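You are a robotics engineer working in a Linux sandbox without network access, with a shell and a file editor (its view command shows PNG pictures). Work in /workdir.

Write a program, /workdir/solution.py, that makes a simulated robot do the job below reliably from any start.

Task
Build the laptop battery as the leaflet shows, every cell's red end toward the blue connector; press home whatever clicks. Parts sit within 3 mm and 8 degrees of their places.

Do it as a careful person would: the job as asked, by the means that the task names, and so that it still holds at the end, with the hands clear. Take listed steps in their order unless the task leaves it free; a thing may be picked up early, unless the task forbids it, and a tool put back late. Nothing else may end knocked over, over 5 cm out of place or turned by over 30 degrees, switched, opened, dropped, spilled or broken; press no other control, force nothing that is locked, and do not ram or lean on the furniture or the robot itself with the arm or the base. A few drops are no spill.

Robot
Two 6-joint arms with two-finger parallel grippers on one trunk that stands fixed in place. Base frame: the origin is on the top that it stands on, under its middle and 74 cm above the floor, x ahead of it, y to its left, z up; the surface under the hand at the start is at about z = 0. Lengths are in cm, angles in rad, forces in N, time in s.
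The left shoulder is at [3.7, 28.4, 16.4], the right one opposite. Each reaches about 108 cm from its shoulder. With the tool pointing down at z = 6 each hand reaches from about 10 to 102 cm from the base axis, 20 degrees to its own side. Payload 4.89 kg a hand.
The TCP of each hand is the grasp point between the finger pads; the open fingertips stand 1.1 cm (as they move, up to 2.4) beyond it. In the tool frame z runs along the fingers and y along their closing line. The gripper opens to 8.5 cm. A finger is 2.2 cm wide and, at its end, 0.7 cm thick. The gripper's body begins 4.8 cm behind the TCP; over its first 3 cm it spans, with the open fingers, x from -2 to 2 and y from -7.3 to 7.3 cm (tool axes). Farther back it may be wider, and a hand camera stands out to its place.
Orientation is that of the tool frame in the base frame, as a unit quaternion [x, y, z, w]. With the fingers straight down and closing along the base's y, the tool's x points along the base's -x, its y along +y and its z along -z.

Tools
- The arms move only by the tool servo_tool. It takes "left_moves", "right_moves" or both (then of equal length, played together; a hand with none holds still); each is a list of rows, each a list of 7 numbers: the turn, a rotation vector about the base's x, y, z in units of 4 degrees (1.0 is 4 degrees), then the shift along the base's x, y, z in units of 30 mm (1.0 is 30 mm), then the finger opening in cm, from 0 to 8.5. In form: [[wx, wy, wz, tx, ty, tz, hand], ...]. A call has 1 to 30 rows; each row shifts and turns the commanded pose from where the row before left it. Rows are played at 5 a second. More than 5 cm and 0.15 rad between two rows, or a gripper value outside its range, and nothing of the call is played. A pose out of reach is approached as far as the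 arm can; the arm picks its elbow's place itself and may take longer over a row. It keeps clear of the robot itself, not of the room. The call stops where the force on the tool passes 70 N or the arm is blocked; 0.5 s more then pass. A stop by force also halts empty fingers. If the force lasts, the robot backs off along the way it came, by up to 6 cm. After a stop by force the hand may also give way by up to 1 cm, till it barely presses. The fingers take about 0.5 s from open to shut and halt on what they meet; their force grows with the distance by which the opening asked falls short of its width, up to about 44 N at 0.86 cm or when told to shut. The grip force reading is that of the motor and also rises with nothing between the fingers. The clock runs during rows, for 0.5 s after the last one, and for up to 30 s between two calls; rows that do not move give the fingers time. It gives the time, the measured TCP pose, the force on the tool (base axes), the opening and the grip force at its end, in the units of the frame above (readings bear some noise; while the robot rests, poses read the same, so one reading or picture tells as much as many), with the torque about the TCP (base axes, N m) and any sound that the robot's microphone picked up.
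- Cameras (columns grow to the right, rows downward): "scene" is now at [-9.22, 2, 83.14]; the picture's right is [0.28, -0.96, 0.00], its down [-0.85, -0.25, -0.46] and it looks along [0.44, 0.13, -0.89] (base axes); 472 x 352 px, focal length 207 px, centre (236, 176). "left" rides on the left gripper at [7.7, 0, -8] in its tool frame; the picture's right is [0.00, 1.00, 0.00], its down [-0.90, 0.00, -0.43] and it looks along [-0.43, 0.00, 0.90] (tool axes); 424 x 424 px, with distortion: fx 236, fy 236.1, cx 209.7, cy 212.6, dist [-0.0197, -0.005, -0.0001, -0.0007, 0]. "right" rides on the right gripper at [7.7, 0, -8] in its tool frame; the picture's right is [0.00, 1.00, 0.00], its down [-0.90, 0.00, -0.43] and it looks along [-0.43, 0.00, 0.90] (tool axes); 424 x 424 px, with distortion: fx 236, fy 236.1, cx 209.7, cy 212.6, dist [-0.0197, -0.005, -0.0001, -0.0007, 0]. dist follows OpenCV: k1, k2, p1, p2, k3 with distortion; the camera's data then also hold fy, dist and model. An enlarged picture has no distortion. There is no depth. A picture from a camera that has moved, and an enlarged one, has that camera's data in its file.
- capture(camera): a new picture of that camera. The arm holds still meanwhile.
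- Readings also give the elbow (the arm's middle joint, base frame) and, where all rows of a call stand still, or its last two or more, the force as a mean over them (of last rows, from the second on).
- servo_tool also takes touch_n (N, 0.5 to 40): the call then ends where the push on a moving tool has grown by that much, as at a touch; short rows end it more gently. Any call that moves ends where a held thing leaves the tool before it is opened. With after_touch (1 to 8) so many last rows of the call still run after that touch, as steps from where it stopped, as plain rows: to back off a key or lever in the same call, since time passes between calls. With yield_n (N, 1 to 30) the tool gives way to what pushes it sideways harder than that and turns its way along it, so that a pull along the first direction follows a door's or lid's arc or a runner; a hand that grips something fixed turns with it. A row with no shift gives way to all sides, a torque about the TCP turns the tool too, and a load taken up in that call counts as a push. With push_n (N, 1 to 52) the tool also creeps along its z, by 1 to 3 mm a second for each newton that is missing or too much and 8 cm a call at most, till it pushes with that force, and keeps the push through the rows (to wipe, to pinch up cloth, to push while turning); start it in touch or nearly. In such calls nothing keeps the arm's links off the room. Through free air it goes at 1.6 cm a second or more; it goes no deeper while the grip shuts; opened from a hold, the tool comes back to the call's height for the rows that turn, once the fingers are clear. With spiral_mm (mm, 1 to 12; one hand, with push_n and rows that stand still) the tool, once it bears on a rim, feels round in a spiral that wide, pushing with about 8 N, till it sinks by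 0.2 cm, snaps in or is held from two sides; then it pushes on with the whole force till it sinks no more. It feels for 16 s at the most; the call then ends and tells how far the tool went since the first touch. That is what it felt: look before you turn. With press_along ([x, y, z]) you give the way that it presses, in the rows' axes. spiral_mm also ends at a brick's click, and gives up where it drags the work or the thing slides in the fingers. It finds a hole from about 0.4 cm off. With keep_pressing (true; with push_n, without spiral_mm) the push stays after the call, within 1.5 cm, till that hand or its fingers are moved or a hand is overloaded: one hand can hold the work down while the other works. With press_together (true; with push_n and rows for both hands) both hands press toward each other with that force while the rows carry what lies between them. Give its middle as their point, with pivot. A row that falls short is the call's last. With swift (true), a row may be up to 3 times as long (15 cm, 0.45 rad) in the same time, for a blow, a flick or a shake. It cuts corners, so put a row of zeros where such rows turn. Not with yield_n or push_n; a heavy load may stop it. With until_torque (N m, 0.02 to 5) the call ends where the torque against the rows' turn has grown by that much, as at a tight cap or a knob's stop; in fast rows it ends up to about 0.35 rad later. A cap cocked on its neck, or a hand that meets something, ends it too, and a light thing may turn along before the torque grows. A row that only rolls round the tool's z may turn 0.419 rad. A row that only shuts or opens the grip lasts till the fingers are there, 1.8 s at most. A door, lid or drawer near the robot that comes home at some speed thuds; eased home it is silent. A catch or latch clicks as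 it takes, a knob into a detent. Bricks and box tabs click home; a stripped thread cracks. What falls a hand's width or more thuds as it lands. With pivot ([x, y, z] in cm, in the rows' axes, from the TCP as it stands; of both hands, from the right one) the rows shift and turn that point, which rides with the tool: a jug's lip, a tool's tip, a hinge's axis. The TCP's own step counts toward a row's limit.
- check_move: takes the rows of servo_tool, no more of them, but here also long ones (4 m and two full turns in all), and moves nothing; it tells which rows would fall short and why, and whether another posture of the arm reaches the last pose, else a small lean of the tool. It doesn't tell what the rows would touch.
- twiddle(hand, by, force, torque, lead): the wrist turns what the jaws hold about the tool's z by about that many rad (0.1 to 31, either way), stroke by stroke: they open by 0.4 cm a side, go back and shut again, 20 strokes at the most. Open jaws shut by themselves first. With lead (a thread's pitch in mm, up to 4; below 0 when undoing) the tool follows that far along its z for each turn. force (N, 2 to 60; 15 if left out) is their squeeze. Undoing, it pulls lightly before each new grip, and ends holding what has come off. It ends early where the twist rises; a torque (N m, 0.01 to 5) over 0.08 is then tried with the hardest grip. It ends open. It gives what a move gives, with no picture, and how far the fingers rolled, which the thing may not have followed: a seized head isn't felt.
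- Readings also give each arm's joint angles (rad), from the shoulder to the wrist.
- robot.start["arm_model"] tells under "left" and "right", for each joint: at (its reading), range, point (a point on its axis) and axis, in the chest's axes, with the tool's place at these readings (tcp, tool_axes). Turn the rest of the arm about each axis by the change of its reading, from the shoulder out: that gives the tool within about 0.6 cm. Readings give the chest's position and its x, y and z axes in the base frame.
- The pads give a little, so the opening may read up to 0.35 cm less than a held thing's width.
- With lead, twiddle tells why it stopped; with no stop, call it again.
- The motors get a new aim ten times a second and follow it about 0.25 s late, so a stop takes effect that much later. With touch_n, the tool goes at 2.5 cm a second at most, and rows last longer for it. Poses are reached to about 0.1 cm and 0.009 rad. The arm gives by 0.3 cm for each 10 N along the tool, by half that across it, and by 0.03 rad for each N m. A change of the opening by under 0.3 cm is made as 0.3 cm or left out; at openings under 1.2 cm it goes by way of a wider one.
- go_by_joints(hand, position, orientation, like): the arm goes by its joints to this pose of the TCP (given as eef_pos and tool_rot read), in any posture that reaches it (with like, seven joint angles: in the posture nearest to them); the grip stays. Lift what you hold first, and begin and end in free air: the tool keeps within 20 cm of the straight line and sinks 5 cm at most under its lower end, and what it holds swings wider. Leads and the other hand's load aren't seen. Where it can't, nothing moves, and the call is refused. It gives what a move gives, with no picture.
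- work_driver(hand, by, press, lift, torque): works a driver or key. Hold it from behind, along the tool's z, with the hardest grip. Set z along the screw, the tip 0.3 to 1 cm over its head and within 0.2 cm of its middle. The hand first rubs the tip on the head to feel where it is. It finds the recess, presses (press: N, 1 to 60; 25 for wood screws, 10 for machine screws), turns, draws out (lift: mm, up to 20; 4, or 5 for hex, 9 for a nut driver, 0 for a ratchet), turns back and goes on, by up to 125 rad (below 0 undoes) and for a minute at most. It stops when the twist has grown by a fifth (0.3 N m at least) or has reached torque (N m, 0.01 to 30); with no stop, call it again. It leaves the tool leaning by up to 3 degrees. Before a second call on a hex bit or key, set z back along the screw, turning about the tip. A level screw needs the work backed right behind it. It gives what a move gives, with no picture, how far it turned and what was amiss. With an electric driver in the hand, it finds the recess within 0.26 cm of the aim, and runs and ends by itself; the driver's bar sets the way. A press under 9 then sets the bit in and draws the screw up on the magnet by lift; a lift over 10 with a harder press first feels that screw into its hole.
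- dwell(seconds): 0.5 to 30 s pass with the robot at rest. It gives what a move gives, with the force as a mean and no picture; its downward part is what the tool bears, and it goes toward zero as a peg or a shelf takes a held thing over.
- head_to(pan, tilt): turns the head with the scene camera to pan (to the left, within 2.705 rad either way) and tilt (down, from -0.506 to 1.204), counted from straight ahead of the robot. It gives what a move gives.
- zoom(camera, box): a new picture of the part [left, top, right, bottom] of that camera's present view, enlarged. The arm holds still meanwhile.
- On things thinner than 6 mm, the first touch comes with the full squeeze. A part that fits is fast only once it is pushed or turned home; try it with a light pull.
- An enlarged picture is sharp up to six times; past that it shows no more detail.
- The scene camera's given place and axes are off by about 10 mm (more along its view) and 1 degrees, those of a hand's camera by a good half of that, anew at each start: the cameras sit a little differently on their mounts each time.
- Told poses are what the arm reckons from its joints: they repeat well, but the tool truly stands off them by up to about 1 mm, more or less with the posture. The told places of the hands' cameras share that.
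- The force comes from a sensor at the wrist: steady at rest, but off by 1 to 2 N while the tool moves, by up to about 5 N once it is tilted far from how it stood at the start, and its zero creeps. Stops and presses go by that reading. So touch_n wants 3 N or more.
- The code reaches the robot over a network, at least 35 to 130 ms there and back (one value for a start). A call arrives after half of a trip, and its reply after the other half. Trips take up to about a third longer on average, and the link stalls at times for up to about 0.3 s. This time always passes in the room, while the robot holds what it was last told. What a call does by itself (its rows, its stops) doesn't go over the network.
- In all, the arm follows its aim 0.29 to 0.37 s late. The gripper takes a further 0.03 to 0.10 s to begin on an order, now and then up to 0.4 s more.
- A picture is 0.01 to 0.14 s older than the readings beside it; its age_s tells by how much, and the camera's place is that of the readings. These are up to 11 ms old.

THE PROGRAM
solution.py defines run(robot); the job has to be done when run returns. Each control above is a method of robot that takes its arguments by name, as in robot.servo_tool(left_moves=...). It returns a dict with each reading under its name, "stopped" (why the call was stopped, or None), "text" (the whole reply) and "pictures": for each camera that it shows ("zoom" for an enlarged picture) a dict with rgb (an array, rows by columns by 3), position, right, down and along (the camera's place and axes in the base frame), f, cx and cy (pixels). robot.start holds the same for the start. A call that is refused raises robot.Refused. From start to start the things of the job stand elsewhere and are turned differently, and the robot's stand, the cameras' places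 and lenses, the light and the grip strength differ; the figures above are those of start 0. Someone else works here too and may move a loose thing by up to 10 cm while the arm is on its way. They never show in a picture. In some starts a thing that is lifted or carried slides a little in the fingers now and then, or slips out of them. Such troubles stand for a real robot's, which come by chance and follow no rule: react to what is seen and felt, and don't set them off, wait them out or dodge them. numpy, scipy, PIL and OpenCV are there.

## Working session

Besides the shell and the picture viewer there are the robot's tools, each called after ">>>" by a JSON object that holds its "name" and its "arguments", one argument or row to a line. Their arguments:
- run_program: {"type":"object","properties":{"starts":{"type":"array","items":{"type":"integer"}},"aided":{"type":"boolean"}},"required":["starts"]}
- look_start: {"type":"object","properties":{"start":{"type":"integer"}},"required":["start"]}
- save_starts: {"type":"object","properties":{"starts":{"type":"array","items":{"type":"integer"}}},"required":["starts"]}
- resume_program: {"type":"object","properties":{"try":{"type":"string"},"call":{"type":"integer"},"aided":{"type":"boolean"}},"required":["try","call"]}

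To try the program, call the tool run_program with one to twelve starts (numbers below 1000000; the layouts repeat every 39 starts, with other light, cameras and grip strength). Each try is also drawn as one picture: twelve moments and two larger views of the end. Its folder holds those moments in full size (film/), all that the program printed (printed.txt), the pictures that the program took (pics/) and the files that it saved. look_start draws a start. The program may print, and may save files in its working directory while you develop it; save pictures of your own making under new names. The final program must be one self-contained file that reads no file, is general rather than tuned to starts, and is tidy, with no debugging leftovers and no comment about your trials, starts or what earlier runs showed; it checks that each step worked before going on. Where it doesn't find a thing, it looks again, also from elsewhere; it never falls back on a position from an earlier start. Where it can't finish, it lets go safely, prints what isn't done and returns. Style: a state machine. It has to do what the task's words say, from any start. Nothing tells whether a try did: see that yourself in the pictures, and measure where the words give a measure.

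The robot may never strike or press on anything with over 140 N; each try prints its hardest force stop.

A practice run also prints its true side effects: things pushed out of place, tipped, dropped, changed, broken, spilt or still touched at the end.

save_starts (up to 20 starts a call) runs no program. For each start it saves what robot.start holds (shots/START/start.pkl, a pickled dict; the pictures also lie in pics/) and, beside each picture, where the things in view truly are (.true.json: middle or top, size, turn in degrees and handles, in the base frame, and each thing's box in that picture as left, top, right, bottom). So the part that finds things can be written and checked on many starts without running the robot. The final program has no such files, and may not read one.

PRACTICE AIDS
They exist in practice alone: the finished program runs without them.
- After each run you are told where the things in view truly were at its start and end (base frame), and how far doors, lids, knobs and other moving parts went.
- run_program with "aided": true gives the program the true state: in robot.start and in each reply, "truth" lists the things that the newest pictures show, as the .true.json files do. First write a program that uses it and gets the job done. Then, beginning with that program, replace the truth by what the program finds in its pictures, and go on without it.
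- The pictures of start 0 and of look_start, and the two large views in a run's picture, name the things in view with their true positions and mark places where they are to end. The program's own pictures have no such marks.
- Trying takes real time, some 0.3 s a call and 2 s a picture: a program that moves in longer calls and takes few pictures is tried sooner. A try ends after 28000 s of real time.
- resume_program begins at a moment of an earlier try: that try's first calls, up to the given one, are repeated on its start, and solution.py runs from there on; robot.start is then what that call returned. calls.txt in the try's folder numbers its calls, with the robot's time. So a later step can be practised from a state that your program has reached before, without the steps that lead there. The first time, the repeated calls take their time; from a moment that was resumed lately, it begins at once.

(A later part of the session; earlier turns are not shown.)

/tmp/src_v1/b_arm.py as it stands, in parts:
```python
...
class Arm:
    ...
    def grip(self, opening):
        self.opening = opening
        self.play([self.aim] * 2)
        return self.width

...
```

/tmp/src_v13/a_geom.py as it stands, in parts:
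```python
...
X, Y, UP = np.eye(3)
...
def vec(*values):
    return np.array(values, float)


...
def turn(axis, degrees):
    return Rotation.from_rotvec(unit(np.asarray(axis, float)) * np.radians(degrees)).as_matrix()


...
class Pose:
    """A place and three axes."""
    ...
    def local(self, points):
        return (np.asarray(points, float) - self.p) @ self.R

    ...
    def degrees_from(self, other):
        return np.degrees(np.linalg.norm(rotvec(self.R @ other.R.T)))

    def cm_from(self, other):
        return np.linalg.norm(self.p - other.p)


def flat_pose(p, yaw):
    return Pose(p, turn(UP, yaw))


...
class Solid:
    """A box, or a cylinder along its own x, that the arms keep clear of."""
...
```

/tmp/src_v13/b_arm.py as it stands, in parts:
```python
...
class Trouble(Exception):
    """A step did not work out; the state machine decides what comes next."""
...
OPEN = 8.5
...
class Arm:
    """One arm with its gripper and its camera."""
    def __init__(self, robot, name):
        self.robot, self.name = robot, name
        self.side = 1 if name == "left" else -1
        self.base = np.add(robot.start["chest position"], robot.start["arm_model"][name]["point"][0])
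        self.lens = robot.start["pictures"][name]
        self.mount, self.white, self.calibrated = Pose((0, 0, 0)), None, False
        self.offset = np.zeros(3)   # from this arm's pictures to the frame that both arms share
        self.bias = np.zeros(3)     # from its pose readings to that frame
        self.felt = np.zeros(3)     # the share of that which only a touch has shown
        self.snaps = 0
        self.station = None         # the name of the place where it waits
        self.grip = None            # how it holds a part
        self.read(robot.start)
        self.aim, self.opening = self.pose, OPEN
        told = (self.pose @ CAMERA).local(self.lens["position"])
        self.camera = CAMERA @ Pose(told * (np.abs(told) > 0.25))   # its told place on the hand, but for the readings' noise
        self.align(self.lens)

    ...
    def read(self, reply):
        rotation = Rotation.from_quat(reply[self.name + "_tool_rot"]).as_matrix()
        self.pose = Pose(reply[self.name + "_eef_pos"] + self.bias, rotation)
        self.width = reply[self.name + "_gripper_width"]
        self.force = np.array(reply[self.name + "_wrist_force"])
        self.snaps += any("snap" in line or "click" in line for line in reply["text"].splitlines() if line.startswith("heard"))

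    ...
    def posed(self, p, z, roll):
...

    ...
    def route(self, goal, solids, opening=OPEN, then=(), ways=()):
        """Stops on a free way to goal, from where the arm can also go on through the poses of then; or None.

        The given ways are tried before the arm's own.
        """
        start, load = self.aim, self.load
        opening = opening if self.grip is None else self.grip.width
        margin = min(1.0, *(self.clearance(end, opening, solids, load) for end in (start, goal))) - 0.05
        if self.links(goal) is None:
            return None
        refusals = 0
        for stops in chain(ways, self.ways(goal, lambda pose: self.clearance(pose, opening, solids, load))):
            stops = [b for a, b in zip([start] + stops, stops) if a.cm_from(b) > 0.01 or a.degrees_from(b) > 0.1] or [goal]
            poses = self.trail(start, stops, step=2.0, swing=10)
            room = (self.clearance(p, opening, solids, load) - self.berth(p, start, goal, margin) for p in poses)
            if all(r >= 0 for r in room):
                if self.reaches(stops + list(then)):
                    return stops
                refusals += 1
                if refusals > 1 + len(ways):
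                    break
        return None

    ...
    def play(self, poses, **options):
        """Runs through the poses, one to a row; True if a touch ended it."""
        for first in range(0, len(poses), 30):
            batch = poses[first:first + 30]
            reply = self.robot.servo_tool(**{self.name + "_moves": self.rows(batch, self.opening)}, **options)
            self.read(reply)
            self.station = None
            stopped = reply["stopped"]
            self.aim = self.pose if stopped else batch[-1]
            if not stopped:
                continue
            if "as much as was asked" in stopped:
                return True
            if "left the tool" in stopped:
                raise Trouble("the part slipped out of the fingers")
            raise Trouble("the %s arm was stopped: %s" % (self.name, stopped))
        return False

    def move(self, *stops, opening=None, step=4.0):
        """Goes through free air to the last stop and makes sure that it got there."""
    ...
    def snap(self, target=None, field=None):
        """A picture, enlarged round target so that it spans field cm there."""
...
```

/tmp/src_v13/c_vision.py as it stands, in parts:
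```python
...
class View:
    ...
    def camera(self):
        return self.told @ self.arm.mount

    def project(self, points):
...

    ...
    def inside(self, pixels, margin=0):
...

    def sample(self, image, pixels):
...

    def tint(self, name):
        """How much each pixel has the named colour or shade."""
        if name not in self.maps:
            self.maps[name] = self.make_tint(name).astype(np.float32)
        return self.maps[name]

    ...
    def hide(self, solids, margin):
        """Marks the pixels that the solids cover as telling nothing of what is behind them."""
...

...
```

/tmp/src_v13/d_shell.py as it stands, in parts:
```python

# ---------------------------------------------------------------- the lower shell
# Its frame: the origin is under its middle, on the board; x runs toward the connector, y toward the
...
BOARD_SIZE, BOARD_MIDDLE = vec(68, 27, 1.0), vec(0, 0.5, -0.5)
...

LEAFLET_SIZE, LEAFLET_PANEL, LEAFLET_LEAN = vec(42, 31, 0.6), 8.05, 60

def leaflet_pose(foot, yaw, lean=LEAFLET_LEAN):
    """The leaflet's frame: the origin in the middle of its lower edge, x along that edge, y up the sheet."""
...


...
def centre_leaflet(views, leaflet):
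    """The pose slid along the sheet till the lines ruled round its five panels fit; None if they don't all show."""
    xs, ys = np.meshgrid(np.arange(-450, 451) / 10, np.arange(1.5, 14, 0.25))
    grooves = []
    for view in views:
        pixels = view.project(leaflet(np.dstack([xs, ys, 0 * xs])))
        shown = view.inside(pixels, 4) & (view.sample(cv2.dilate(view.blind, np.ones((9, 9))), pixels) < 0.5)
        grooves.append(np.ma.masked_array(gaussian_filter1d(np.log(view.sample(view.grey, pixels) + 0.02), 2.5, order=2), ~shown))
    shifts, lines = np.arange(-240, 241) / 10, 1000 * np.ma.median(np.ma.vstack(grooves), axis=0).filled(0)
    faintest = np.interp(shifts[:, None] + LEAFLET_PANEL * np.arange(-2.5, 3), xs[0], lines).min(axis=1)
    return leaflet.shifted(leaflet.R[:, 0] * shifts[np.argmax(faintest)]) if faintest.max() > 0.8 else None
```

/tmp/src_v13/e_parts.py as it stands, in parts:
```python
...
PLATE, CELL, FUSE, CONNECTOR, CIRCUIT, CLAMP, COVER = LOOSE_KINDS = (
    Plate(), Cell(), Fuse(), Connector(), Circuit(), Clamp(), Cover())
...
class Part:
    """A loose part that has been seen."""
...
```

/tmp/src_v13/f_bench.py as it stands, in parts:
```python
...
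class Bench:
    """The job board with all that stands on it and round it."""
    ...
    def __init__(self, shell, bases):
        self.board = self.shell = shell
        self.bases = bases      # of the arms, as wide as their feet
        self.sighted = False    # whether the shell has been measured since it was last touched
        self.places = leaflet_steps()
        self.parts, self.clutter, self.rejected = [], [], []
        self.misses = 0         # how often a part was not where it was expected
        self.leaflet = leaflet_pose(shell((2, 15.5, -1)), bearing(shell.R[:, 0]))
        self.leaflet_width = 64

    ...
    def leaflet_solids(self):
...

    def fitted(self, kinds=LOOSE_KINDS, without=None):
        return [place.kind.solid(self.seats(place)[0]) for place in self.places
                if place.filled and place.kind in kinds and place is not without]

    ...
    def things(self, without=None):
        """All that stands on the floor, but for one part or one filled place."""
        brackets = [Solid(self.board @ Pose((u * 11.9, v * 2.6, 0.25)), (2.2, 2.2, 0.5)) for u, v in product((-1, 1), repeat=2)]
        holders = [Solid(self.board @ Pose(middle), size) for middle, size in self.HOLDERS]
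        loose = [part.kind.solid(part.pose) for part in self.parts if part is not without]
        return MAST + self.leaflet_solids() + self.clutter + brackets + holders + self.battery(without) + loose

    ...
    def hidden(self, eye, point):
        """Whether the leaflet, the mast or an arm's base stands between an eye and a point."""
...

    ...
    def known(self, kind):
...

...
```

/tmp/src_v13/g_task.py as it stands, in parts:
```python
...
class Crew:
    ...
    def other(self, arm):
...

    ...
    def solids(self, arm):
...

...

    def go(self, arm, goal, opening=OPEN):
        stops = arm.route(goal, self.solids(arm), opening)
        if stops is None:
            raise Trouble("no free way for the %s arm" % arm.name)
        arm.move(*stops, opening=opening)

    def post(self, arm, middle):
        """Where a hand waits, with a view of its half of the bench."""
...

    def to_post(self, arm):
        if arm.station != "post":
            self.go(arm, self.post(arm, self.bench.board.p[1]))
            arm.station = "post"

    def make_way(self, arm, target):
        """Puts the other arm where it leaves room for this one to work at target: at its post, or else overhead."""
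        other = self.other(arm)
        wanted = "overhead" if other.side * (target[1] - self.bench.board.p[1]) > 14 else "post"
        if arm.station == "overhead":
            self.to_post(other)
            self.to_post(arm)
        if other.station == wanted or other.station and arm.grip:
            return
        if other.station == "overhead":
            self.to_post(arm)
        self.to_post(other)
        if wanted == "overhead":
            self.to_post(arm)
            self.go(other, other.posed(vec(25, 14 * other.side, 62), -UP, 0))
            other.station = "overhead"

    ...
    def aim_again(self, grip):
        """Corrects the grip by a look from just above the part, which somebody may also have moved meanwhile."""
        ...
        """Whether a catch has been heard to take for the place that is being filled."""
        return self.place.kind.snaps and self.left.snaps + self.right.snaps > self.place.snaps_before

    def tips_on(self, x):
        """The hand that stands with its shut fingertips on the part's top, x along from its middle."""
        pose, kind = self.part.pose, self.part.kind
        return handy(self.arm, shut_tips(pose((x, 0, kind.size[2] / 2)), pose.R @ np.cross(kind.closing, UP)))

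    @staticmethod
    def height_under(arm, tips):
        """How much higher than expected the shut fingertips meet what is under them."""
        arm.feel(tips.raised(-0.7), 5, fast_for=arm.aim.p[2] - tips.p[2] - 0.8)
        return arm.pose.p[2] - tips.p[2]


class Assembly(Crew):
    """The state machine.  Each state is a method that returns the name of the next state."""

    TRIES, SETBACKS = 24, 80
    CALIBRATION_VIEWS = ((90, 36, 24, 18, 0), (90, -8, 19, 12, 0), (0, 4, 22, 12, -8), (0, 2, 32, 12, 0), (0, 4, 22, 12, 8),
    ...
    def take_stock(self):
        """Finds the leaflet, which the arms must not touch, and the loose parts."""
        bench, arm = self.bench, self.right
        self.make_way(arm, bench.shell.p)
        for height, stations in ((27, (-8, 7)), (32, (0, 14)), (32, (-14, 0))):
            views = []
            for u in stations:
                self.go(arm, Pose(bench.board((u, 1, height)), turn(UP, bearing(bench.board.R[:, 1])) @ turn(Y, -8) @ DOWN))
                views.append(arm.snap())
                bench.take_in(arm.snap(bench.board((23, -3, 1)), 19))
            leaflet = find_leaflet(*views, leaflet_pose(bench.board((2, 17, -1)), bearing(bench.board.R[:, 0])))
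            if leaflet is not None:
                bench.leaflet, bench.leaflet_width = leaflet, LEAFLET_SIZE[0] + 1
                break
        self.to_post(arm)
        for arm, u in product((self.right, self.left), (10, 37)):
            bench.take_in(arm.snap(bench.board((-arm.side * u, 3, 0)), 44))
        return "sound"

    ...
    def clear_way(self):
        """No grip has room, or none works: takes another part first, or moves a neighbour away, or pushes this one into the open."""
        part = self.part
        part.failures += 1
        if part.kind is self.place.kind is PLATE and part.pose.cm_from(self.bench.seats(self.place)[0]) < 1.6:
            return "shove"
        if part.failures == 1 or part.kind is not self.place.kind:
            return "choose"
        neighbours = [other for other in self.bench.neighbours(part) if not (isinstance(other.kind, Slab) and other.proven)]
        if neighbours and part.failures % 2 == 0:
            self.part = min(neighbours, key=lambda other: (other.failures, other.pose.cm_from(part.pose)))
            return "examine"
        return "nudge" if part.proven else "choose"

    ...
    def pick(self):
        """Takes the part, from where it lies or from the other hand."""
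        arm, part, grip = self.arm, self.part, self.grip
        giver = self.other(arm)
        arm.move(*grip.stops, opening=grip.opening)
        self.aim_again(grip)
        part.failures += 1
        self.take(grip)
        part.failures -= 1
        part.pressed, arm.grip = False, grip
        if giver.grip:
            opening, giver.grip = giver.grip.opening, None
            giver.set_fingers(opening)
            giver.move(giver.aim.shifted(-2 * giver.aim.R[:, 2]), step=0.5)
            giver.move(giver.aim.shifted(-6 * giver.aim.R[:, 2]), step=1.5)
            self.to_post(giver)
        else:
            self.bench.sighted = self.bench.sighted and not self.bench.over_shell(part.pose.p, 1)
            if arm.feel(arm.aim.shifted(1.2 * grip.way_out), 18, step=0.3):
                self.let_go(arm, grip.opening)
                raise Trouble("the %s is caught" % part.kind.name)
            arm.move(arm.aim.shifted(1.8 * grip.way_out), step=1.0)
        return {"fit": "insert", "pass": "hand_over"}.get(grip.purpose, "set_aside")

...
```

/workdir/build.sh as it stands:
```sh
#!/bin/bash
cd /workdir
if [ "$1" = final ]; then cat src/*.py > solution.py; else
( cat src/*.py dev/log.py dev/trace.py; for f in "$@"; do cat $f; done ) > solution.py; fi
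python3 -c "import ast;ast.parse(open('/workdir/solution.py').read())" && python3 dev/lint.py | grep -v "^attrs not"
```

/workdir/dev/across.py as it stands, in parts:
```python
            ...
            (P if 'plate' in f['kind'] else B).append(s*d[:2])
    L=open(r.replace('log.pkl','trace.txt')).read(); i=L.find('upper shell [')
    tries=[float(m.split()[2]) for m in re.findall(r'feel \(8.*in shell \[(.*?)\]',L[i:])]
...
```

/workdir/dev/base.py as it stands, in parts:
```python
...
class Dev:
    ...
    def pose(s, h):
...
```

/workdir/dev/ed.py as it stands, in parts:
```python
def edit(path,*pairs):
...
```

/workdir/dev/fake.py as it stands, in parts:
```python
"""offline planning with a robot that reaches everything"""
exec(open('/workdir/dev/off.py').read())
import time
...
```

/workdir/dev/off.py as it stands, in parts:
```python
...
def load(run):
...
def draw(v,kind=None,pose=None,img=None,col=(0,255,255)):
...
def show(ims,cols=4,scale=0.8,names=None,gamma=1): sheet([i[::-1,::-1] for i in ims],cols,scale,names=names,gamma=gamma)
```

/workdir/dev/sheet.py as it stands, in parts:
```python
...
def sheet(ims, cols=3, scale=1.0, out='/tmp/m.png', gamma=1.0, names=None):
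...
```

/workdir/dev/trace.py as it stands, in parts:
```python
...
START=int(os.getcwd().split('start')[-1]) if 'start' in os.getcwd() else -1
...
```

```bash
cd /workdir && cat > /tmp/e1.py <<'E'
exec(open('dev/ed.py').read())
edit('d_shell.py','''LEAFLET_SIZE, LEAFLET_PANEL, LEAFLET_LEAN =''','''def wall_at(board, outward, distance):
    """A wall of the room, so far from the board's middle in one of the board's own directions."""
    return Solid(board @ Pose((distance + 150) * outward), (300, 300, 300))


def find_wall(view, board, outward):
    """The wall beyond the board in one of its own directions, by its dark seam with the table; None if none shows."""
    along, gap = np.cross(UP, outward), 10
    distances = np.abs(outward) @ BOARD_SIZE / 2 + np.arange(12, 70, 0.25)
    lines = board.local(view.camera.p) @ along + np.arange(-25, 26)
    pixels = view.project(board(lines[:, None, None] * along + distances[:, None] * outward - BOARD_SIZE[2] * UP))
    shades = view.shades(pixels)
    grooves = np.minimum(shades[:, :-2 * gap], shades[:, 2 * gap:]) - shades[:, gap:-gap]
    depths = np.ma.median(grooves, axis=0).filled(0) * (grooves.count(axis=0) > 8)
    return wall_at(board, outward, distances[gap + np.argmax(depths)] - 1) if depths.max() > 0.09 else None


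LEAFLET_SIZE, LEAFLET_PANEL, LEAFLET_LEAN =''',
'''    grooves = []
    for view in views:
        pixels = view.project(leaflet(np.dstack([xs, ys, 0 * xs])))
        shown = view.inside(pixels, 4) & (view.sample(cv2.dilate(view.blind, np.ones((9, 9))), pixels) < 0.5)
        grooves.append(np.ma.masked_array(gaussian_filter1d(np.log(view.sample(view.grey, pixels) + 0.02), 2.5, order=2), ~shown))
''','''    sheets = [view.shades(view.project(leaflet(np.dstack([xs, ys, 0 * xs])))) for view in views]
    grooves = [np.ma.masked_array(gaussian_filter1d(sheet.data, 2.5, order=2), sheet.mask) for sheet in sheets]
''')
edit('c_vision.py','''    def tint(self, name):
''','''    def shades(self, pixels):
        """The logarithm of the brightness at the pixels, masked where they are out of the picture or hidden."""
        shown = self.inside(pixels, 4) & (self.sample(cv2.dilate(self.blind, np.ones((9, 9))), pixels) < 0.5)
        return np.ma.masked_array(np.log(self.sample(self.grey, pixels) + 0.02), ~shown)

    def tint(self, name):
''')
edit('f_bench.py','''        self.parts, self.clutter, self.rejected = [], [], []
''','''        self.parts, self.clutter, self.walls, self.rejected = [], [], [], []
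''','''MAST + self.leaflet_solids() + self.clutter''','''MAST + self.walls + self.leaflet_solids() + self.clutter''',
'''    def fitted(self, kinds''','''    def note_walls(self, left_view, right_view):
        """Finds the room's walls in a wide view of each half of the bench; unless it shows, one is taken to be just behind the leaflet."""
        for view in (left_view, right_view):
            view.hide(self.leaflet_solids(), 1.5)
        behind = self.board.local(self.leaflet(LEAFLET_SIZE * Y))[1] + 2
        back = find_wall(left_view, self.board, Y) or find_wall(right_view, self.board, Y) or wall_at(self.board, Y, behind)
        self.walls = [back, *filter(None, (find_wall(left_view, self.board, -X), find_wall(right_view, self.board, X)))]

    def fitted(self, kinds''')
edit('g_task.py','''        """Finds the leaflet, which the arms must not touch, and the loose parts."""''','''        """Finds the leaflet and the room's walls, which the arms must not touch, and the loose parts."""''',
'''        self.to_post(arm)
        for arm, u in product((self.right, self.left), (10, 37)):''','''        self.to_post(arm)
        bench.note_walls(self.left.snap(), self.right.snap())
        for arm, u in product((self.right, self.left), (10, 37)):''',
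'''        arm.move(*grip.stops, opening=grip.opening)
        self.aim_again(grip)
''','''        arm.move(*grip.stops, opening=grip.opening)
        self.aim_again(grip)
''')
E
python3 /tmp/e1.py; cat > /tmp/w3.py <<'E'
exec(open('/workdir/dev/off.py').read())
import re
for r in sorted(glob.glob('/workdir/runs/06[1357]*/log.pkl')+glob.glob('/workdir/runs/05[89]*/log.pkl')):
    run=r.split('/')[-2]; D,arms,V=load(run); L=open(r.replace('log.pkl','trace.txt')).read()
    F=[f for f in D['fits'] if f['kind']=='lower shell' and f['pose']]
    if not F: continue
    sh=Pose(*F[0]['pose']); b=Bench(sh,[]); m=re.findall(r'leaflet \[(.*?)\] (\d+)',L)[0]
    b.leaflet=leaflet_pose(vec(*map(float,m[0].split())),-90); b.leaflet_width=int(m[1])
    b.note_walls(V[0],V[1])
    print(run,m[1],[(np.abs(sh.local(w.pose.p)).max()-150).round(2)*np.sign(sh.local(w.pose.p).sum()) for w in b.walls], find_wall(V[0],sh,Y) is not None, find_wall(V[1],sh,Y) is not None)
E
python3 /tmp/w3.py | sed 's/np.float64//g' | awk '{$1=""; print}' | sort | uniq -c; cat dev/x_reach.py | head -40; sed -n 1,60p dev/fake.py
```

```text
      1  43 [(38.5), (-70.0)] True True
      3  43 [(38.75), (-70.0)] True True
      6  43 [(39.0), (-70.0)] True True
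     10  43 [(39.0), (-70.25)] True True
      4  43 [(39.0)] True True
      7  43 [(39.25), (-70.0)] True True
     14  43 [(39.25), (-70.25)] True True
      1  43 [(39.5), (-70.25)] True True
def run(robot):
    asm=Assembly(robot)
    for arm in asm.arms: arm.move(arm.aim.raised(max(0, 38 - arm.aim.p[2])), asm.post(arm, 5.5))
    out=open('out.txt','w')
    def ok(arm,goal,opening):
        over=Pose((26,goal.p[1],max(22,goal.p[2])),goal.R)
        for step in (2.5, 4, 6, 9, 14, 22, 40):
            poses = arm.trail(arm.aim, [over,Pose((20,goal.p[1],goal.p[2]),goal.R),goal], step=step, swing=3 * step)
            if len(poses) <= 30: break
        r=robot.check_move(**{arm.name + "_moves": arm.rows(poses[:30], opening)})
        return 'every row is in reach' in r['text'],r['text']
    R=[]
    for arm,ys in ((asm.right,(-12,-8,-4,0,4)),(asm.left,(4,8,12))):
      for y in ys:
        for yaw,z in ((180,1.5),(90,1.5),(0,1.5),(180,8),(180,14),(180,20)):
            lo,hi=-6,16
            for i in range(6):
                x=(lo+hi)/2; goal=Pose((x,y,z),turn(UP,yaw-180)@DOWN)
                if abs(arm.roll(goal))>165: goal=goal@spin(UP,180)
                o,t=ok(arm,goal,3)
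                if o: hi=x
                else: lo=x; last=t
            print(arm.name,'y',y,'z',z,'yaw',round(bearing(goal.R[:,0])),'xmin %.1f'%hi,last[40:130],file=out); R.append((arm.name,(hi,y,z),goal.R,last))
    out.close(); pickle.dump(R,open('reach.pkl','wb'))
    for a,az in ((asm.right,-50),(asm.right,-15),(asm.right,-90),(asm.left,50),(asm.left,90)):
        try:
            asm.bench=Bench(flat_pose((29.8,5.5,1),-90))
            if asm.look(a,vec(0,0,10),34,50,az,30): a.snap(); 
            asm.to_post(a)
        except Trouble as t: print(t)
    save()
"""offline planning with a robot that reaches everything"""
exec(open('/workdir/dev/off.py').read())
import time
class FakeRobot:
    class Refused(Exception): pass
    start=pickle.load(open(sorted(glob.glob('/workdir/shots/*/start.pkl'))[0],'rb'))
    def check_move(s,**k): return {'text':'every row is in reach'}
def crew(shell,leaflet=None):
    a=Assembly(FakeRobot()); a.bench=Bench(flat_pose((*shell,1.0),-90),a.bases)
    if leaflet: a.bench.leaflet=leaflet_pose(vec(leaflet[0],leaflet[1],0),leaflet[2]); a.bench.leaflet_width=43
    for arm in a.arms: arm.aim=arm.pose=a.post(arm,shell[1]); arm.station='post'
    return a
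def plan(a,kind,pose,arm='right',index=None):
    a.arm=getattr(a,arm); a.part=Part(kind,pose); a.bench.parts=[p for p in a.bench.parts if p.kind is not kind]+[a.part]
    a.place=next(p for p in a.bench.places if p.kind is kind and not p.filled)
    t=time.time(); g=a.plan_grip(kind.grips(pose,a.place),a.part)
    return g,time.time()-t
def tell(g): return g and '%s cost %.1f w %.2f open %.2f bite %.2f z%s y%s'%(g.purpose,g.cost,g.width,g.opening,g.bite,g.tool.R[:,2],g.tool.R[:,1])
```

```bash
cd /workdir && python3 /tmp/w3.py | sed 's/np.float64//g' | grep -v "(-70"; cat > /tmp/w4.py <<'E'
exec(open('/workdir/dev/off.py').read())
ims=[]
for run in sys.argv[1:]:
    D,arms,V=load(run); v=V[0]; sh=Pose(*[f for f in D['fits'] if f['kind']=='lower shell' and f['pose']][0]['pose'])
    im=draw(v)
    for p in v.project(sh([(-71,y,-1) for y in range(-30,21,5)])): cv2.circle(im,tuple(int(a) for a in p),1,(0,0,255),-1)
    ims.append(im)
show(ims,4,0.9)
E
python3 /tmp/w4.py $(python3 /tmp/w3.py | grep -v "(-70" | cut -d' ' -f1)
```

```text
059_start248 43 [(39.0)] True True
059_start249 43 [(39.0)] True True
063_start287 43 [(39.0)] True True
063_start288 43 [(39.0)] True True
```

View /tmp/m.png

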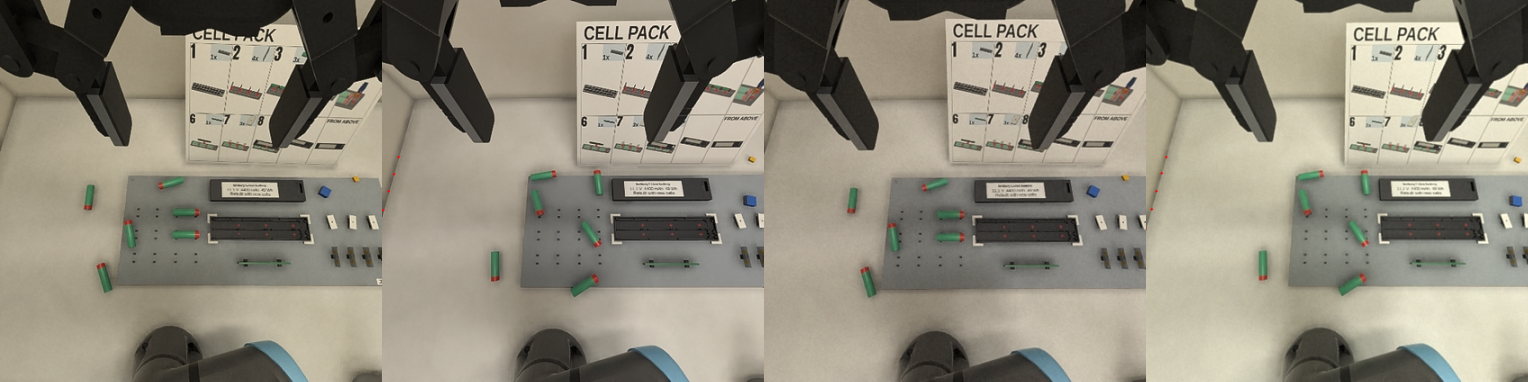

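```bash
cd /workdir && cat > /tmp/e2.py <<'E'
exec(open('dev/ed.py').read())
edit('b_arm.py','''        self.station = None         # the name of the place where it waits
''','''        self.jams = []              # the poses in which it has been blocked
        self.station = None         # the name of the place where it waits
''','''            if all(r >= 0 for r in room):
''','''            jammed = any(p.cm_from(jam) < 2 and p.degrees_from(jam) < 12 for p, jam in product(poses, self.jams))
            if not jammed and all(r >= 0 for r in room):
''','''            raise Trouble("the %s arm was stopped''','''            if "blocked" in stopped:
                self.jams.append(self.pose)
            raise Trouble("the %s arm was stopped''')
edit('g_task.py','''        arm.move(*grip.stops, opening=grip.opening)
        self.aim_again(grip)
        part.failures += 1
''','''        part.failures += 1
        arm.move(*grip.stops, opening=grip.opening)
        self.aim_again(grip)
''')
E
python3 /tmp/e2.py; cat > /tmp/x_hard.py <<'E'

def after(asm,name,r):
    if name=='sound':
        b=asm.bench
        if START%39==30:
            for p in b.places[:9]: p.filled=True
            b.parts=[p for p in b.parts if p.kind is not CELL or p.pose.p[0]<15]
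        else:
            for p in b.places[:10]: p.filled=True
        for p in b.places: p.upright=[]
        Assembly.TRIES=TRIES_X
    if name=='check' or r=='insert' and START%39==30: return 'leave'
    return r
TRIES_X=2
_known=Bench.known
Bench.known=lambda s,k:[p for p in _known(s,k) if k is not CELL or p.pose.p[0]<15 or p.proven]
_reaches=Arm.reaches
def reaches(self,stops):
    robot=self.robot; got={}
    class P:
        def __getattr__(s,k): return getattr(robot,k)
        def check_move(s,**k): got['r']=robot.check_move(**k); got['n']=len(list(k.values())[0]); return got['r']
    self.robot=P()
    try: r=_reaches(self,stops)
    finally: self.robot=robot
    if not r and got:
        g=min(stops,key=lambda s:s.p[2]); print('   REFUSED',self.name,g.p,'z',g.R[:,2],'x',g.R[:,0],'n',got['n'],got['r']['text'][:260].replace('\n',' '))
    return r
Arm.reaches=reaches
E
./build.sh /tmp/x_hard.py
```

```text
unused globals []
attrs never used []
lines 2647 longest 145
```

>>> {"name": "run_program", "arguments": {
  "starts": [30,32],
  "aided": true
}}

```text
start 30: the program ran to its end; ended at 158 s after 192 calls; force stops 0; side effects: none; picture: runs/068_start30/film.png
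truly, at the start (base frame, cm): green battery cell middle [22.8, 28.4, 1.9], turned 90.0 degrees; green battery cell middle [42.5, 37.8, 1.9], turned 109.0 degrees; green battery cell middle [28.2, 23.7, 1.9], turned -90.0 degrees; green battery cell middle [33.7, 30.6, 2.1], turned -28.0 degrees; green battery cell middle [33.6, 23.7, 1.9], turned -90.0 degrees; protection board middle [21.8, 5.5, 2.0], turned -90.0 degrees; cell clamp middle [31.5, -12.5, 2.0], turned -82.0 degrees; cell clamp middle [31.5, -17.7, 2.0], turned -100.0 degrees; cell clamp middle [31.5, -22.9, 2.0], turned -86.0 degrees; connector block middle [43.5, -10.2, 1.6], turned 9.0 degrees; thermal fuse middle [46.4, -24.0, 0.4], turned 38.0 degrees; upper battery shell middle [39.5, 5.5, 1.8], turned -90.0 degrees; battery leaflet middle [57.5, 4.0, 13.3], turned -89.0 degrees; lower battery shell middle [29.8, 5.5, 2.2], turned -90.0 degrees; grey job board middle [30.3, 5.5, 1.0], turned -90.0 degrees
truly, at the end (base frame, cm): contact plate middle [23.3, -12.0, 1.9], turned -90.0 degrees; contact plate middle [23.3, -15.8, 1.9], turned -90.0 degrees; contact plate middle [23.3, -19.6, 1.9], turned -90.0 degrees; contact plate middle [23.3, -23.4, 1.9], turned -90.0 degrees; green battery cell middle [22.8, 28.4, 1.9], turned 90.0 degrees; green battery cell middle [42.5, 37.8, 1.9], turned 109.0 degrees; green battery cell middle [28.2, 23.7, 1.9], turned -90.0 degrees; green battery cell middle [33.7, 30.6, 2.1], turned -28.0 degrees; green battery cell middle [33.6, 23.7, 1.9], turned -90.0 degrees; protection board middle [21.8, 5.5, 2.0], turned -90.0 degrees; cell clamp middle [31.5, -12.5, 2.0], turned -82.0 degrees; cell clamp middle [31.5, -17.7, 2.0], turned -100.0 degrees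; cell clamp middle [31.5, -22.9, 2.0], turned -86.0 degrees; connector block middle [43.5, -10.2, 1.6], turned 9.0 degrees; thermal fuse middle [46.4, -24.0, 0.4], turned 38.0 degrees; upper battery shell middle [39.5, 5.5, 1.8], turned -90.0 degrees
real 160 s | 0 seen, off: [] | 2 notes: The cell at (6.0, -1.4) cm from the shell's middle could not be put in | Not done: cell at (6.0, -1.4) cm from the shell's middle; thermal fuse

start 32: the program ran to its end; ended at 223 s after 182 calls; force stops 0; side effects: none; picture: runs/068_start32/film.png
truly, at the start (base frame, cm): green battery cell middle [43.5, 36.9, 1.9], turned 107.0 degrees; green battery cell middle [33.2, 23.7, 1.9], turned -90.0 degrees; green battery cell middle [41.1, 25.3, 1.9], turned 44.0 degrees; cell clamp middle [36.5, -12.5, 2.0], turned -82.0 degrees; cell clamp middle [36.5, -17.7, 2.0], turned -100.0 degrees; cell clamp middle [36.5, -22.9, 2.0], turned -86.0 degrees; thermal fuse middle [55.7, -27.3, 0.4], turned 94.0 degrees; upper battery shell middle [43.6, 8.4, 1.8], turned 83.0 degrees; battery leaflet middle [60.8, 3.5, 13.3], turned -92.0 degrees; lower battery shell middle [34.8, 5.5, 2.2], turned -90.0 degrees; grey job board middle [35.3, 5.5, 1.0], turned -90.0 degrees; orange cloth middle [33.8, -53.1, 1.7], its own corners [[31.4, -49.2, 0.1], [26.1, -56.9, 0.3], [36.8, -61.6, 0.1], [44.6, -44.0, 0.1]], 29% lying open
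truly, at the end (base frame, cm): contact plate middle [28.3, -12.0, 1.9], turned -90.0 degrees; contact plate middle [28.3, -15.8, 1.9], turned -90.0 degrees; contact plate middle [28.3, -19.6, 1.9], turned -90.0 degrees; contact plate middle [28.3, -23.4, 1.9], turned -90.0 degrees; green battery cell middle [43.5, 36.9, 1.9], turned 107.0 degrees; green battery cell middle [23.0, -6.5, 1.9], turned 47.0 degrees; green battery cell middle [33.2, 23.7, 1.9], turned -90.0 degrees; green battery cell middle [41.1, 25.3, 1.9], turned 44.0 degrees; protection board middle [26.8, 5.5, 2.0], turned -90.0 degrees; cell clamp middle [36.5, -12.5, 2.0], turned -82.0 degrees; cell clamp middle [36.5, -17.7, 2.0], turned -100.0 degrees; cell clamp middle [36.5, -22.9, 2.0], turned -86.0 degrees; connector block middle [32.8, -9.5, 1.6], turned 128.0 degrees; thermal fuse middle [33.3, -5.3, 2.4], turned -90.0 degrees; upper battery shell middle [43.6, 8.4, 1.8], turned 83.0 degrees
real 224 s | 1 seen, off: [] | 1 notes: Not done: connector at (10.9, 0.6) cm from the shell's middle; protect
```

```bash
cd /workdir && awk '/\[sound/{f=1} f' runs/068_start32/trace.txt | cut -c1-170 | grep -v "feel" | head -30; awk '/\[sound/{f=1} f' runs/068_start30/trace.txt | cut -c1-330 | head -36
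```

```text
[sound] t=62 call=71 
   trim left [-0.   -0.   -0.04]
   trim right [-0.   -0.   -0.02]
[examine] t=84 call=81 thermal fuse [10.88 -1.59]
   shell v28 [34.79  5.43  1.05] y-90.08 d[0. 0.] [34.8, 5.5, 2.2]
   recognise rmal fuse v[30, 31, 32] #26 sup 0.89 [ 55.68 -27.32   0.41] y94.8 t90.0 R2[-0.  1.  0.] T[55.7, -27.3, 0.4] y94 t90
   take_in v30 {'plate': -4, 'clamp': -1}
   plan right move cost 10.0 open 2.10 roll 3 z[ 0. -0. -1.] 0.9s
[pick] t=106 call=99 
   #27 rmal fuse v[33] sup 0.98 [ 55.69 -27.32   0.41] y94.5 t90.0 d[ 0.02  0.01 -0.  ] w[ 0.   0.  -0.3] T[55.7, -27.3, 0.4] y94 t90
   take w 1.19 (1.20) F [-0.4  0.2  0.9]
[set_aside] t=117 call=106 
   spots 72 failures 0
   take_in v34 {'plate': -4, 'clamp': -1}
[examine] t=131 call=114 thermal fuse [10.88 -1.59]
   recognise rmal fuse v[35, 36, 37] #38 sup 0.93 [ 45.23 -23.56   1.41] y179.5 t90.0 R2[-0.  1. -0.] T[45.2, -23.5, 1.4] y180 t90
   take_in v35 {'plate': -4, 'clamp': -1}
   plan right roll cost 3.0 open 2.10 roll 59 z[-0.01 -0.57 -0.82] 0.8s
[pick] t=140 call=124 
   #39 rmal fuse v[38] sup 0.99 [ 45.26 -23.54   1.41] y179.4 t90.0 d[0.03 0.02 0.  ] w[-0.   0.  -0.1] T[45.2, -23.5, 1.4] y180 t90
   take w 1.19 (1.20) F [-1.   0.8  2. ]
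[set_aside] t=152 call=131 
   spots 18 failures 0
   take_in v39 {'plate': -4, 'clamp': -1}
[examine] t=165 call=139 thermal fuse [10.88 -1.59]
   recognise rmal fuse v[40, 41, 42] #54 sup 0.91 [ 45.37 -19.73   1.76] y43.5 t0.0 R2[ 0. -0.  1.] T[45.4, -19.6, 1.7] y-136 t0
   take_in v40 {'plate': -4, 'clamp': -1}
   plan right fit cost 0.3 open 1.60 roll 31 z[ 0. -0. -1.] 1.2s
[pick] t=178 call=151 
   #55 rmal fuse v[43] sup 0.99 [ 45.36 -19.72   1.76] y44.2 t0.0 d[-0.01  0.01 -0.  ] w[ 0.  -0.   0.7] T[45.4, -19.6, 1.7] y-136 t0
[sound] t=62 call=72 
   feel (5,) touch left [ 0.04 -0.02  0.65] F [-0.1  0.2  1.4] w 0.0 
   trim left [0.   0.   0.05]
   feel (5,) touch left [0.07 0.02 0.69] F [-0.7  0.3  0.5] w 0.0 
   trim right [0.   0.   0.01]
[search] t=84 call=82 cell [ 5.97 -1.35]
   take_in v28 {'plate': -4, 'cell': 1, 'clamp': -1}
   take_in v29 {'plate': -4, 'cell': 1, 'clamp': -1}
   NEW v29 cell [28.2  24.21  1.99] T[28.2, 23.7, 1.9] y-90 t0
   NEW v29 cell [33.61 24.26  1.85] T[33.6, 23.7, 1.9] y-90 t0
   take_in v30 {'plate': -4, 'cell': 1, 'clamp': -1}
   take_in v31 {'plate': -4, 'cell': 1, 'clamp': -2}
   NEW v31 cell clamp [30.47 24.62  2.04] T[31.5, -12.5, 2.0] y-82 t0
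   capture True
   take_in v32 {'plate': -4, 'cell': 1, 'clamp': -2}
   take_in v33 {'plate': -4, 'cell': 1, 'clamp': -2}
   take_in v34 {'plate': -4, 'cell': 1, 'clamp': -2}
   take_in v35 {'plate': -4, 'cell': 1, 'clamp': -2}
   take_in v36 {'plate': -4, 'cell': 1, 'clamp': -2}
   take_in v37 {'plate': -4, 'cell': 1, 'clamp': -2}
   NEW v37 cell [22.81 28.44  1.99] T[22.8, 28.4, 1.9] y90 t30
   take_in v38 {'plate': -4, 'cell': 1, 'clamp': -2}
   take_in v39 {'plate': -4, 'cell': 1, 'clamp': -2}
   NEW v39 cell [33.69 30.59  1.98] T[33.7, 30.6, 2.1] y-28 t5
   NEW v39 cell [42.7  38.11  1.36] T[42.5, 37.8, 1.9] y109 t0
   take_in v40 {'plate': -4, 'cell': 1, 'clamp': -2}
   take_in v41 {'plate': -4, 'cell': 1, 'clamp': -2}
   take_in v42 {'plate': -4, 'cell': 1, 'clamp': -2}
   take_in v43 {'plate': -4, 'cell': 1, 'clamp': -2}
   take_in v44 {'plate': -4, 'cell': 1, 'clamp': -2}
   take_in v45 {'plate': -4, 'cell': 1, 'clamp': -2}
   take_in v46 {'plate': -4, 'cell': 1, 'clamp': -2}
   take_in v47 {'plate': -4, 'cell': 1, 'clamp': -2}
   take_in v48 {'plate': -4, 'cell': 1, 'clamp': -2}
   take_in v49 {'plate': -4, 'cell': 1, 'clamp': -2}
   take_in v50 {'plate': -4, 'cell': 1, 'clamp': -2}
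```

```bash
cd /workdir && awk '/\[sound/{f=1} f' runs/068_start30/trace.txt | cut -c1-330 | grep -v take_in | tail -n +13 | head -40; grep -n "NEW.* cell \[\|\[search\|leaflet" -A1 runs/067_start30/trace.txt | grep -v take_in | cut -c1-400 | head
```

```text
   NEW v39 cell [42.7  38.11  1.36] T[42.5, 37.8, 1.9] y109 t0
   NEW v56 connector [ 0.5  25.47  0.64] T[43.5, -10.2, 1.6] y9 t90
   NEW v57 cell [ 8.5  30.95  0.46] T[8.6, 30.8, 0.9] y-94 t141
   NEW v57 cell clamp [15.4  35.08  1.04] T[31.5, -12.5, 2.0] y-82 t0
[examine] t=120 call=143 cell [ 5.97 -1.35]
   shell v58 [29.83  5.52  1.04] y-89.87 d[0.02 0.01] 
   REFUSED right [12.49 24.04 13.86] z [ 0.03 -0.05 -1.  ] x [ 0.5  -0.86  0.05] n 21 right hand would fall short: row 12, 13, 14, 15, 16, 17, 18, 19, 20, 21 (row 12: the arm would meet the other arm; short by 0.3 cm and 0.122 rad; another posture of the arm reaches the last pose)
   REFUSED right [12.49 24.04 13.86] z [ 0.03 -0.05 -1.  ] x [ 0.5  -0.86  0.05] n 21 right hand would fall short: row 12, 13, 14, 15, 16, 17, 18, 19, 20, 21 (row 12: the arm would meet the other arm; short by 0.3 cm and 0.122 rad; another posture of the arm reaches the last pose)
   REFUSED right [13.05 28.33  6.55] z [-0.17  0.1  -0.98] x [ 0.85 -0.49 -0.19] n 24 right hand would fall short: row 4, 5, 6, 7, 8, 9, 10, 11, 12, 13, 14, 15, 16, 17, 18, 19, 20, 21, 22, 23, 24 (row 4: the arm would meet the other arm; short by 0.3 cm and 0.07 rad; another posture of the arm reaches the last pose)
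   REFUSED right [13.05 28.33  6.55] z [-0.17  0.1  -0.98] x [ 0.85 -0.49 -0.19] n 26 right hand would fall short: row 6, 7, 8, 9, 10, 11, 12, 13, 14, 15, 16, 17, 18, 19, 20, 21, 22, 23, 24, 25, 26 (row 6: the arm would meet the other arm; short by 0.4 cm and 0.14 rad; another posture of the arm reaches the last pose)
   REFUSED right [15.42 26.96 13.86] z [ 0.05 -0.03 -1.  ] x [ 0.86 -0.5   0.05] n 24 right hand would fall short: row 7, 8, 9, 10, 11, 12, 13, 14, 15, 16, 17, 18, 19, 20, 21, 22, 23, 24 (row 7: the arm would meet the other arm; short by 0.2 cm and 0.122 rad; another posture of the arm reaches the last pose)
   REFUSED right [15.42 26.96 13.86] z [ 0.05 -0.03 -1.  ] x [ 0.86 -0.5   0.05] n 24 right hand would fall short: row 7, 8, 9, 10, 11, 12, 13, 14, 15, 16, 17, 18, 19, 20, 21, 22, 23, 24 (row 7: the arm would meet the other arm; short by 0.2 cm and 0.122 rad; another posture of the arm reaches the last pose)
   REFUSED right [16.49 30.95 13.86] z [ 0.05 -0.   -1.  ] x [ 1.   -0.    0.05] n 29 right hand would fall short: row 6, 7, 8, 9, 10, 11, 12, 13, 14, 15, 16, 17, 18, 19, 20, 21, 22, 23, 24, 25, 26, 27, 28, 29 (row 6: the arm would meet the other arm; short by 0.1 cm and 0.052 rad; another posture of the arm reaches the last pos
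   REFUSED right [16.49 30.95 13.86] z [ 0.05 -0.   -1.  ] x [ 1.   -0.    0.05] n 29 right hand would fall short: row 6, 7, 8, 9, 10, 11, 12, 13, 14, 15, 16, 17, 18, 19, 20, 21, 22, 23, 24, 25, 26, 27, 28, 29 (row 6: the arm would meet the other arm; short by 0.1 cm and 0.052 rad; another posture of the arm reaches the last pos
   recognise cell v[60, 61] #48 sup 0.69 [ 8.59 30.84  0.94] y-93.3 t0.0 R2[0. 0. 1.] T[8.6, 30.8, 0.9] y-94 t141
   REFUSED right [ 9.12 29.99  3.11] z [-0.24  0.19 -0.95] x [-0.1  -0.98 -0.17] n 13 right hand would fall short: row 5, 6, 7, 8, 9, 10, 11 (row 5: the arm would meet the other arm; short by 0.9 cm and 0.087 rad; no clear posture reaches the last pose from here; it does with the tool turned by [0.052, 0.506, 0.087] rad about th
   REFUSED right [ 9.12 29.99  3.11] z [-0.24  0.19 -0.95] x [-0.1  -0.98 -0.17] n 15 right hand would fall short: row 5, 6, 7, 8, 9, 10, 11, 12, 13 (row 5: the arm would meet the other arm; short by 0.4 cm and 0.07 rad; no clear posture reaches the last pose from here; it does with the tool turned by [0.052, 0.506, 0.087] rad a
   REFUSED right [ 9.15 30.39  3.11] z [-0.24  0.19 -0.95] x [-0.1  -0.98 -0.17] n 13 right hand would fall short: row 5, 6, 7, 8, 9, 10, 11 (row 5: the arm would meet the other arm; short by 1.0 cm and 0.105 rad; no clear posture reaches the last pose from here; it does with the tool turned by [0.052, 0.506, 0.087] rad about th
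   REFUSED right [ 9.15 30.39  3.11] z [-0.24  0.19 -0.95] x [-0.1  -0.98 -0.17] n 15 right hand would fall short: row 5, 6, 7, 8, 9, 10, 11, 12, 13 (row 5: the arm would meet the other arm; short by 0.6 cm and 0.07 rad; no clear posture reaches the last pose from here; it does with the tool turned by [0.052, 0.506, 0.087] rad a
   REFUSED right [ 8.55 30.02  3.11] z [ 0.02  0.34 -0.94] x [-0.05 -0.94 -0.34] n 13 right hand would fall short: row 4, 5, 6, 7, 8, 9 (row 4: the arm would meet the other arm; short by 0.5 cm and 0.052 rad; no clear posture reaches the last pose from here)
   REFUSED right [ 8.55 30.02  3.11] z [ 0.02  0.34 -0.94] x [-0.05 -0.94 -0.34] n 15 right hand would fall short: row 5, 6, 7, 8, 9, 10, 11, 12, 13 (row 5: the arm would meet the other arm; short by 1.0 cm and 0.122 rad; no clear posture reaches the last pose from here)
   REFUSED right [ 8.52 29.58  3.1 ] z [ 0.03  0.53 -0.85] x [-0.05 -0.85 -0.53] n 13 right hand would fall short: row 5, 6, 7, 8, 9 (row 5: the arm would meet the other arm; short by 1.2 cm and 0.122 rad; no clear posture reaches the last pose from here)
   REFUSED right [ 8.52 29.58  3.1 ] z [ 0.03  0.53 -0.85] x [-0.05 -0.85 -0.53] n 15 right hand would fall short: row 5, 6, 7, 8, 9, 10, 11 (row 5: the arm would meet the other arm; short by 1.0 cm and 0.122 rad; no clear posture reaches the last pose from here)
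   REFUSED right [ 8.46 28.63  3.11] z [ 0.02  0.34 -0.94] x [-0.05 -0.94 -0.34] n 13 right hand would fall short: row 5, 6, 7, 8, 9 (row 5: the arm would meet the other arm; short by 1.2 cm and 0.122 rad; no clear posture reaches the last pose from here)
   REFUSED right [ 8.46 28.63  3.11] z [ 0.02  0.34 -0.94] x [-0.05 -0.94 -0.34] n 15 right hand would fall short: row 5, 6, 7, 8, 9, 10, 11, 12, 13 (row 5: the arm would meet the other arm; short by 0.9 cm and 0.122 rad; no clear posture reaches the last pose from here)
   REFUSED right [ 8.6  30.97  3.1 ] z [ 0.03  0.53 -0.85] x [-0.05 -0.85 -0.53] n 13 right hand would fall short: row 4, 5, 6, 7, 8, 9 (row 4: the arm would meet the other arm; short by 0.5 cm and 0.052 rad; no clear posture reaches the last pose from here)
   REFUSED right [ 8.6  30.97  3.1 ] z [ 0.03  0.53 -0.85] x [-0.05 -0.85 -0.53] n 15 right hand would fall short: row 4, 5, 6, 7, 8, 9, 10, 11, 12, 13 (row 4: the arm would meet the other arm; short by 0.4 cm and 0.052 rad; no clear posture reaches the last pose from here)
   REFUSED right [ 8.63 31.42  3.11] z [ 0.02  0.34 -0.94] x [-0.05 -0.94 -0.34] n 13 right hand would fall short: row 4, 5, 6, 7, 8, 9 (row 4: the arm would meet the other arm; short by 0.7 cm and 0.07 rad; no clear posture reaches the last pose from here)
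   REFUSED right [ 8.63 31.42  3.11] z [ 0.02  0.34 -0.94] x [-0.05 -0.94 -0.34] n 15 right hand would fall short: row 4, 5, 6, 7, 8, 9, 10, 11, 12, 13 (row 4: the arm would meet the other arm; short by 0.5 cm and 0.07 rad; no clear posture reaches the last pose from here)
   REFUSED right [ 8.44 28.18  3.1 ] z [ 0.03  0.53 -0.85] x [-0.05 -0.85 -0.53] n 13 right hand would fall short: row 5, 6, 7, 8, 9 (row 5: the arm would meet the other arm; short by 1.1 cm and 0.105 rad; no clear posture reaches the last pose from here)
   REFUSED right [ 8.44 28.18  3.1 ] z [ 0.03  0.53 -0.85] x [-0.05 -0.85 -0.53] n 15 right hand would fall short: row 5, 6, 7, 8, 9, 10, 11, 12, 13, 15 (row 5: the arm would meet the other arm; short by 0.8 cm and 0.105 rad; no clear posture reaches the last pose from here)
   plan right None 6.8s
[clear_way] t=143 call=184 
The cell at (6.0, -1.4) cm from the shell's middle could not be put in.
[leave] t=143 call=184 
Not done: cell at (6.0, -1.4) cm from the shell's middle; thermal fuse at (10.9, -1.6) cm from the shell's middle; connector at (10.9, 0.6) cm from the shell's middle; protection board at (-0.9, 2.4) cm from the shell's middle; cell clamp at (-5.8, -0.2) cm from the shell's middle; cell clamp at (1.1, -0.2) cm from the shell's m
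   under the cover: [] before None after None
12:   leaflet [47.65  3.81  0.03] 43.0 clutter [array([ 31.34, -47.17,   2.03])] offset [0.07 0.07 0.03]
13-   plate [ 23.3 -12.    1.8] 90; clamp [25.1  4.1  2. ] -5; clamp [ 31.6 -12.5   2. ] -82; plate [ 23.3 -23.4   1.8] 90; plate [ 23.3 -19.6   1.8] 90; plate [ 23.3 -15.8   1.8] 89; clamp [ 31.6 -17.7   2. ] -100; clamp [ 31.6 -22.9   2. ] -85; shell [39.5  5.6  1.9] -89;  fuse [ 46.4 -23.9   0.4] 133; ector [ 43.5 -10.1   1.6] 108; board [21.8  6.3  2. ] 89; cell [22.8 28.4  2.1] 90; cell [28.2
--
104:[search] t=321 call=268 cell [-7.75  0.85]
--
137:   NEW v93 cell [ 8.5  30.97  0.47] T[8.6, 30.8, 0.9] y-94 t141
138-[examine] t=352 call=324 cell [-7.75  0.85]
```

```bash
cd /workdir && python3 - <<'E'
import pickle
m=pickle.load(open('/workdir/shots/0/start.pkl','rb'))['arm_model']
for n in m: print(n,m[n]['range'],m[n]['axis'][0])
E
grep -n "overhead" src/*.py; cat > /tmp/e3.py <<'E'
exec(open('dev/ed.py').read())
edit('g_task.py','''    def go(self, arm, goal, opening=OPEN):
        stops = arm.route(goal, self.solids(arm), opening)
''','''    def go(self, arm, goal, opening=OPEN, by=()):
        stops = arm.route(goal, self.solids(arm), opening, ways=[[*by, goal]] if by else ())
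''','''    def to_post(self, arm):
        if arm.station != "post":
            self.go(arm, self.post(arm, self.bench.board.p[1]))
''','''    @staticmethod
    def way_overhead(arm):
        """The stops by which an arm folds up over its base and turns its shoulder to the back."""
        return [arm.posed(arm.base + turn(UP, -arm.side * degrees) @ vec(23, 0, 50), -UP, 0) for degrees in range(40, 141, 20)]

    def to_post(self, arm):
        if arm.station != "post":
            stops = self.way_overhead(arm)
            back = [stop for stop in stops[::-1] if stop.p[0] > arm.aim.p[0] and abs(stop.p[2] - arm.aim.p[2]) < 5]
            self.go(arm, self.post(arm, self.bench.board.p[1]), by=back)
''','''            self.go(other, other.posed(vec(25, 14 * other.side, 62), -UP, 0))
''','''            *stops, goal = self.way_overhead(other)
            self.go(other, goal, by=stops)
''')
E
python3 /tmp/e3.py; cat >> /tmp/x_hard.py <<'E'
def after(asm,name,r):
    if name=='sound':
        b=asm.bench
        for p in b.places[:4]: p.filled=True
        for p in b.places: p.upright=[]
        b.parts.append(Part(CELL,flat_pose((8.5,30.9,0.6),-94)))
        for p in b.known(CELL)[:-1]: p.failures=9
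        Assembly.TRIES=4
        asm.make_way(asm.left,vec(20,-30,0)); print('   right',asm.right.pose.p); asm.left.snap()
    if name=='check': return 'leave'
    return r
Bench.known=_known
E
./build.sh /tmp/x_hard.py
```

```text
left [[-2.96706, 2.96706], [-1.65806, 1.95477], [0.0, 0.0], [0.03491, 2.86234], [-1.15192, 4.76475], [-2.96706, 2.96706], [-3.05433, 3.05433]] [0.0, 0.0, -1.0]
right [[-2.96706, 2.96706], [-1.65806, 1.95477], [0.0, 0.0], [0.03491, 2.86234], [-1.15192, 4.76475], [-2.96706, 2.96706], [-3.05433, 3.05433]] [0.0, 0.0, 1.0]
src/g_task.py:70:        """Puts the other arm where it leaves room for this one to work at target: at its post, or else overhead."""
src/g_task.py:72:        wanted = "overhead" if other.side * (target[1] - self.bench.board.p[1]) > 14 else "post"
src/g_task.py:73:        if arm.station == "overhead":
src/g_task.py:78:        if other.station == "overhead":
src/g_task.py:81:        if wanted == "overhead":
src/g_task.py:84:            other.station = "overhead"
src/g_task.py:906:            for arm in sorted(self.arms, key=lambda arm: (arm.grip is None, arm.station == "overhead")):
unused globals []
attrs never used []
lines 2655 longest 145
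```

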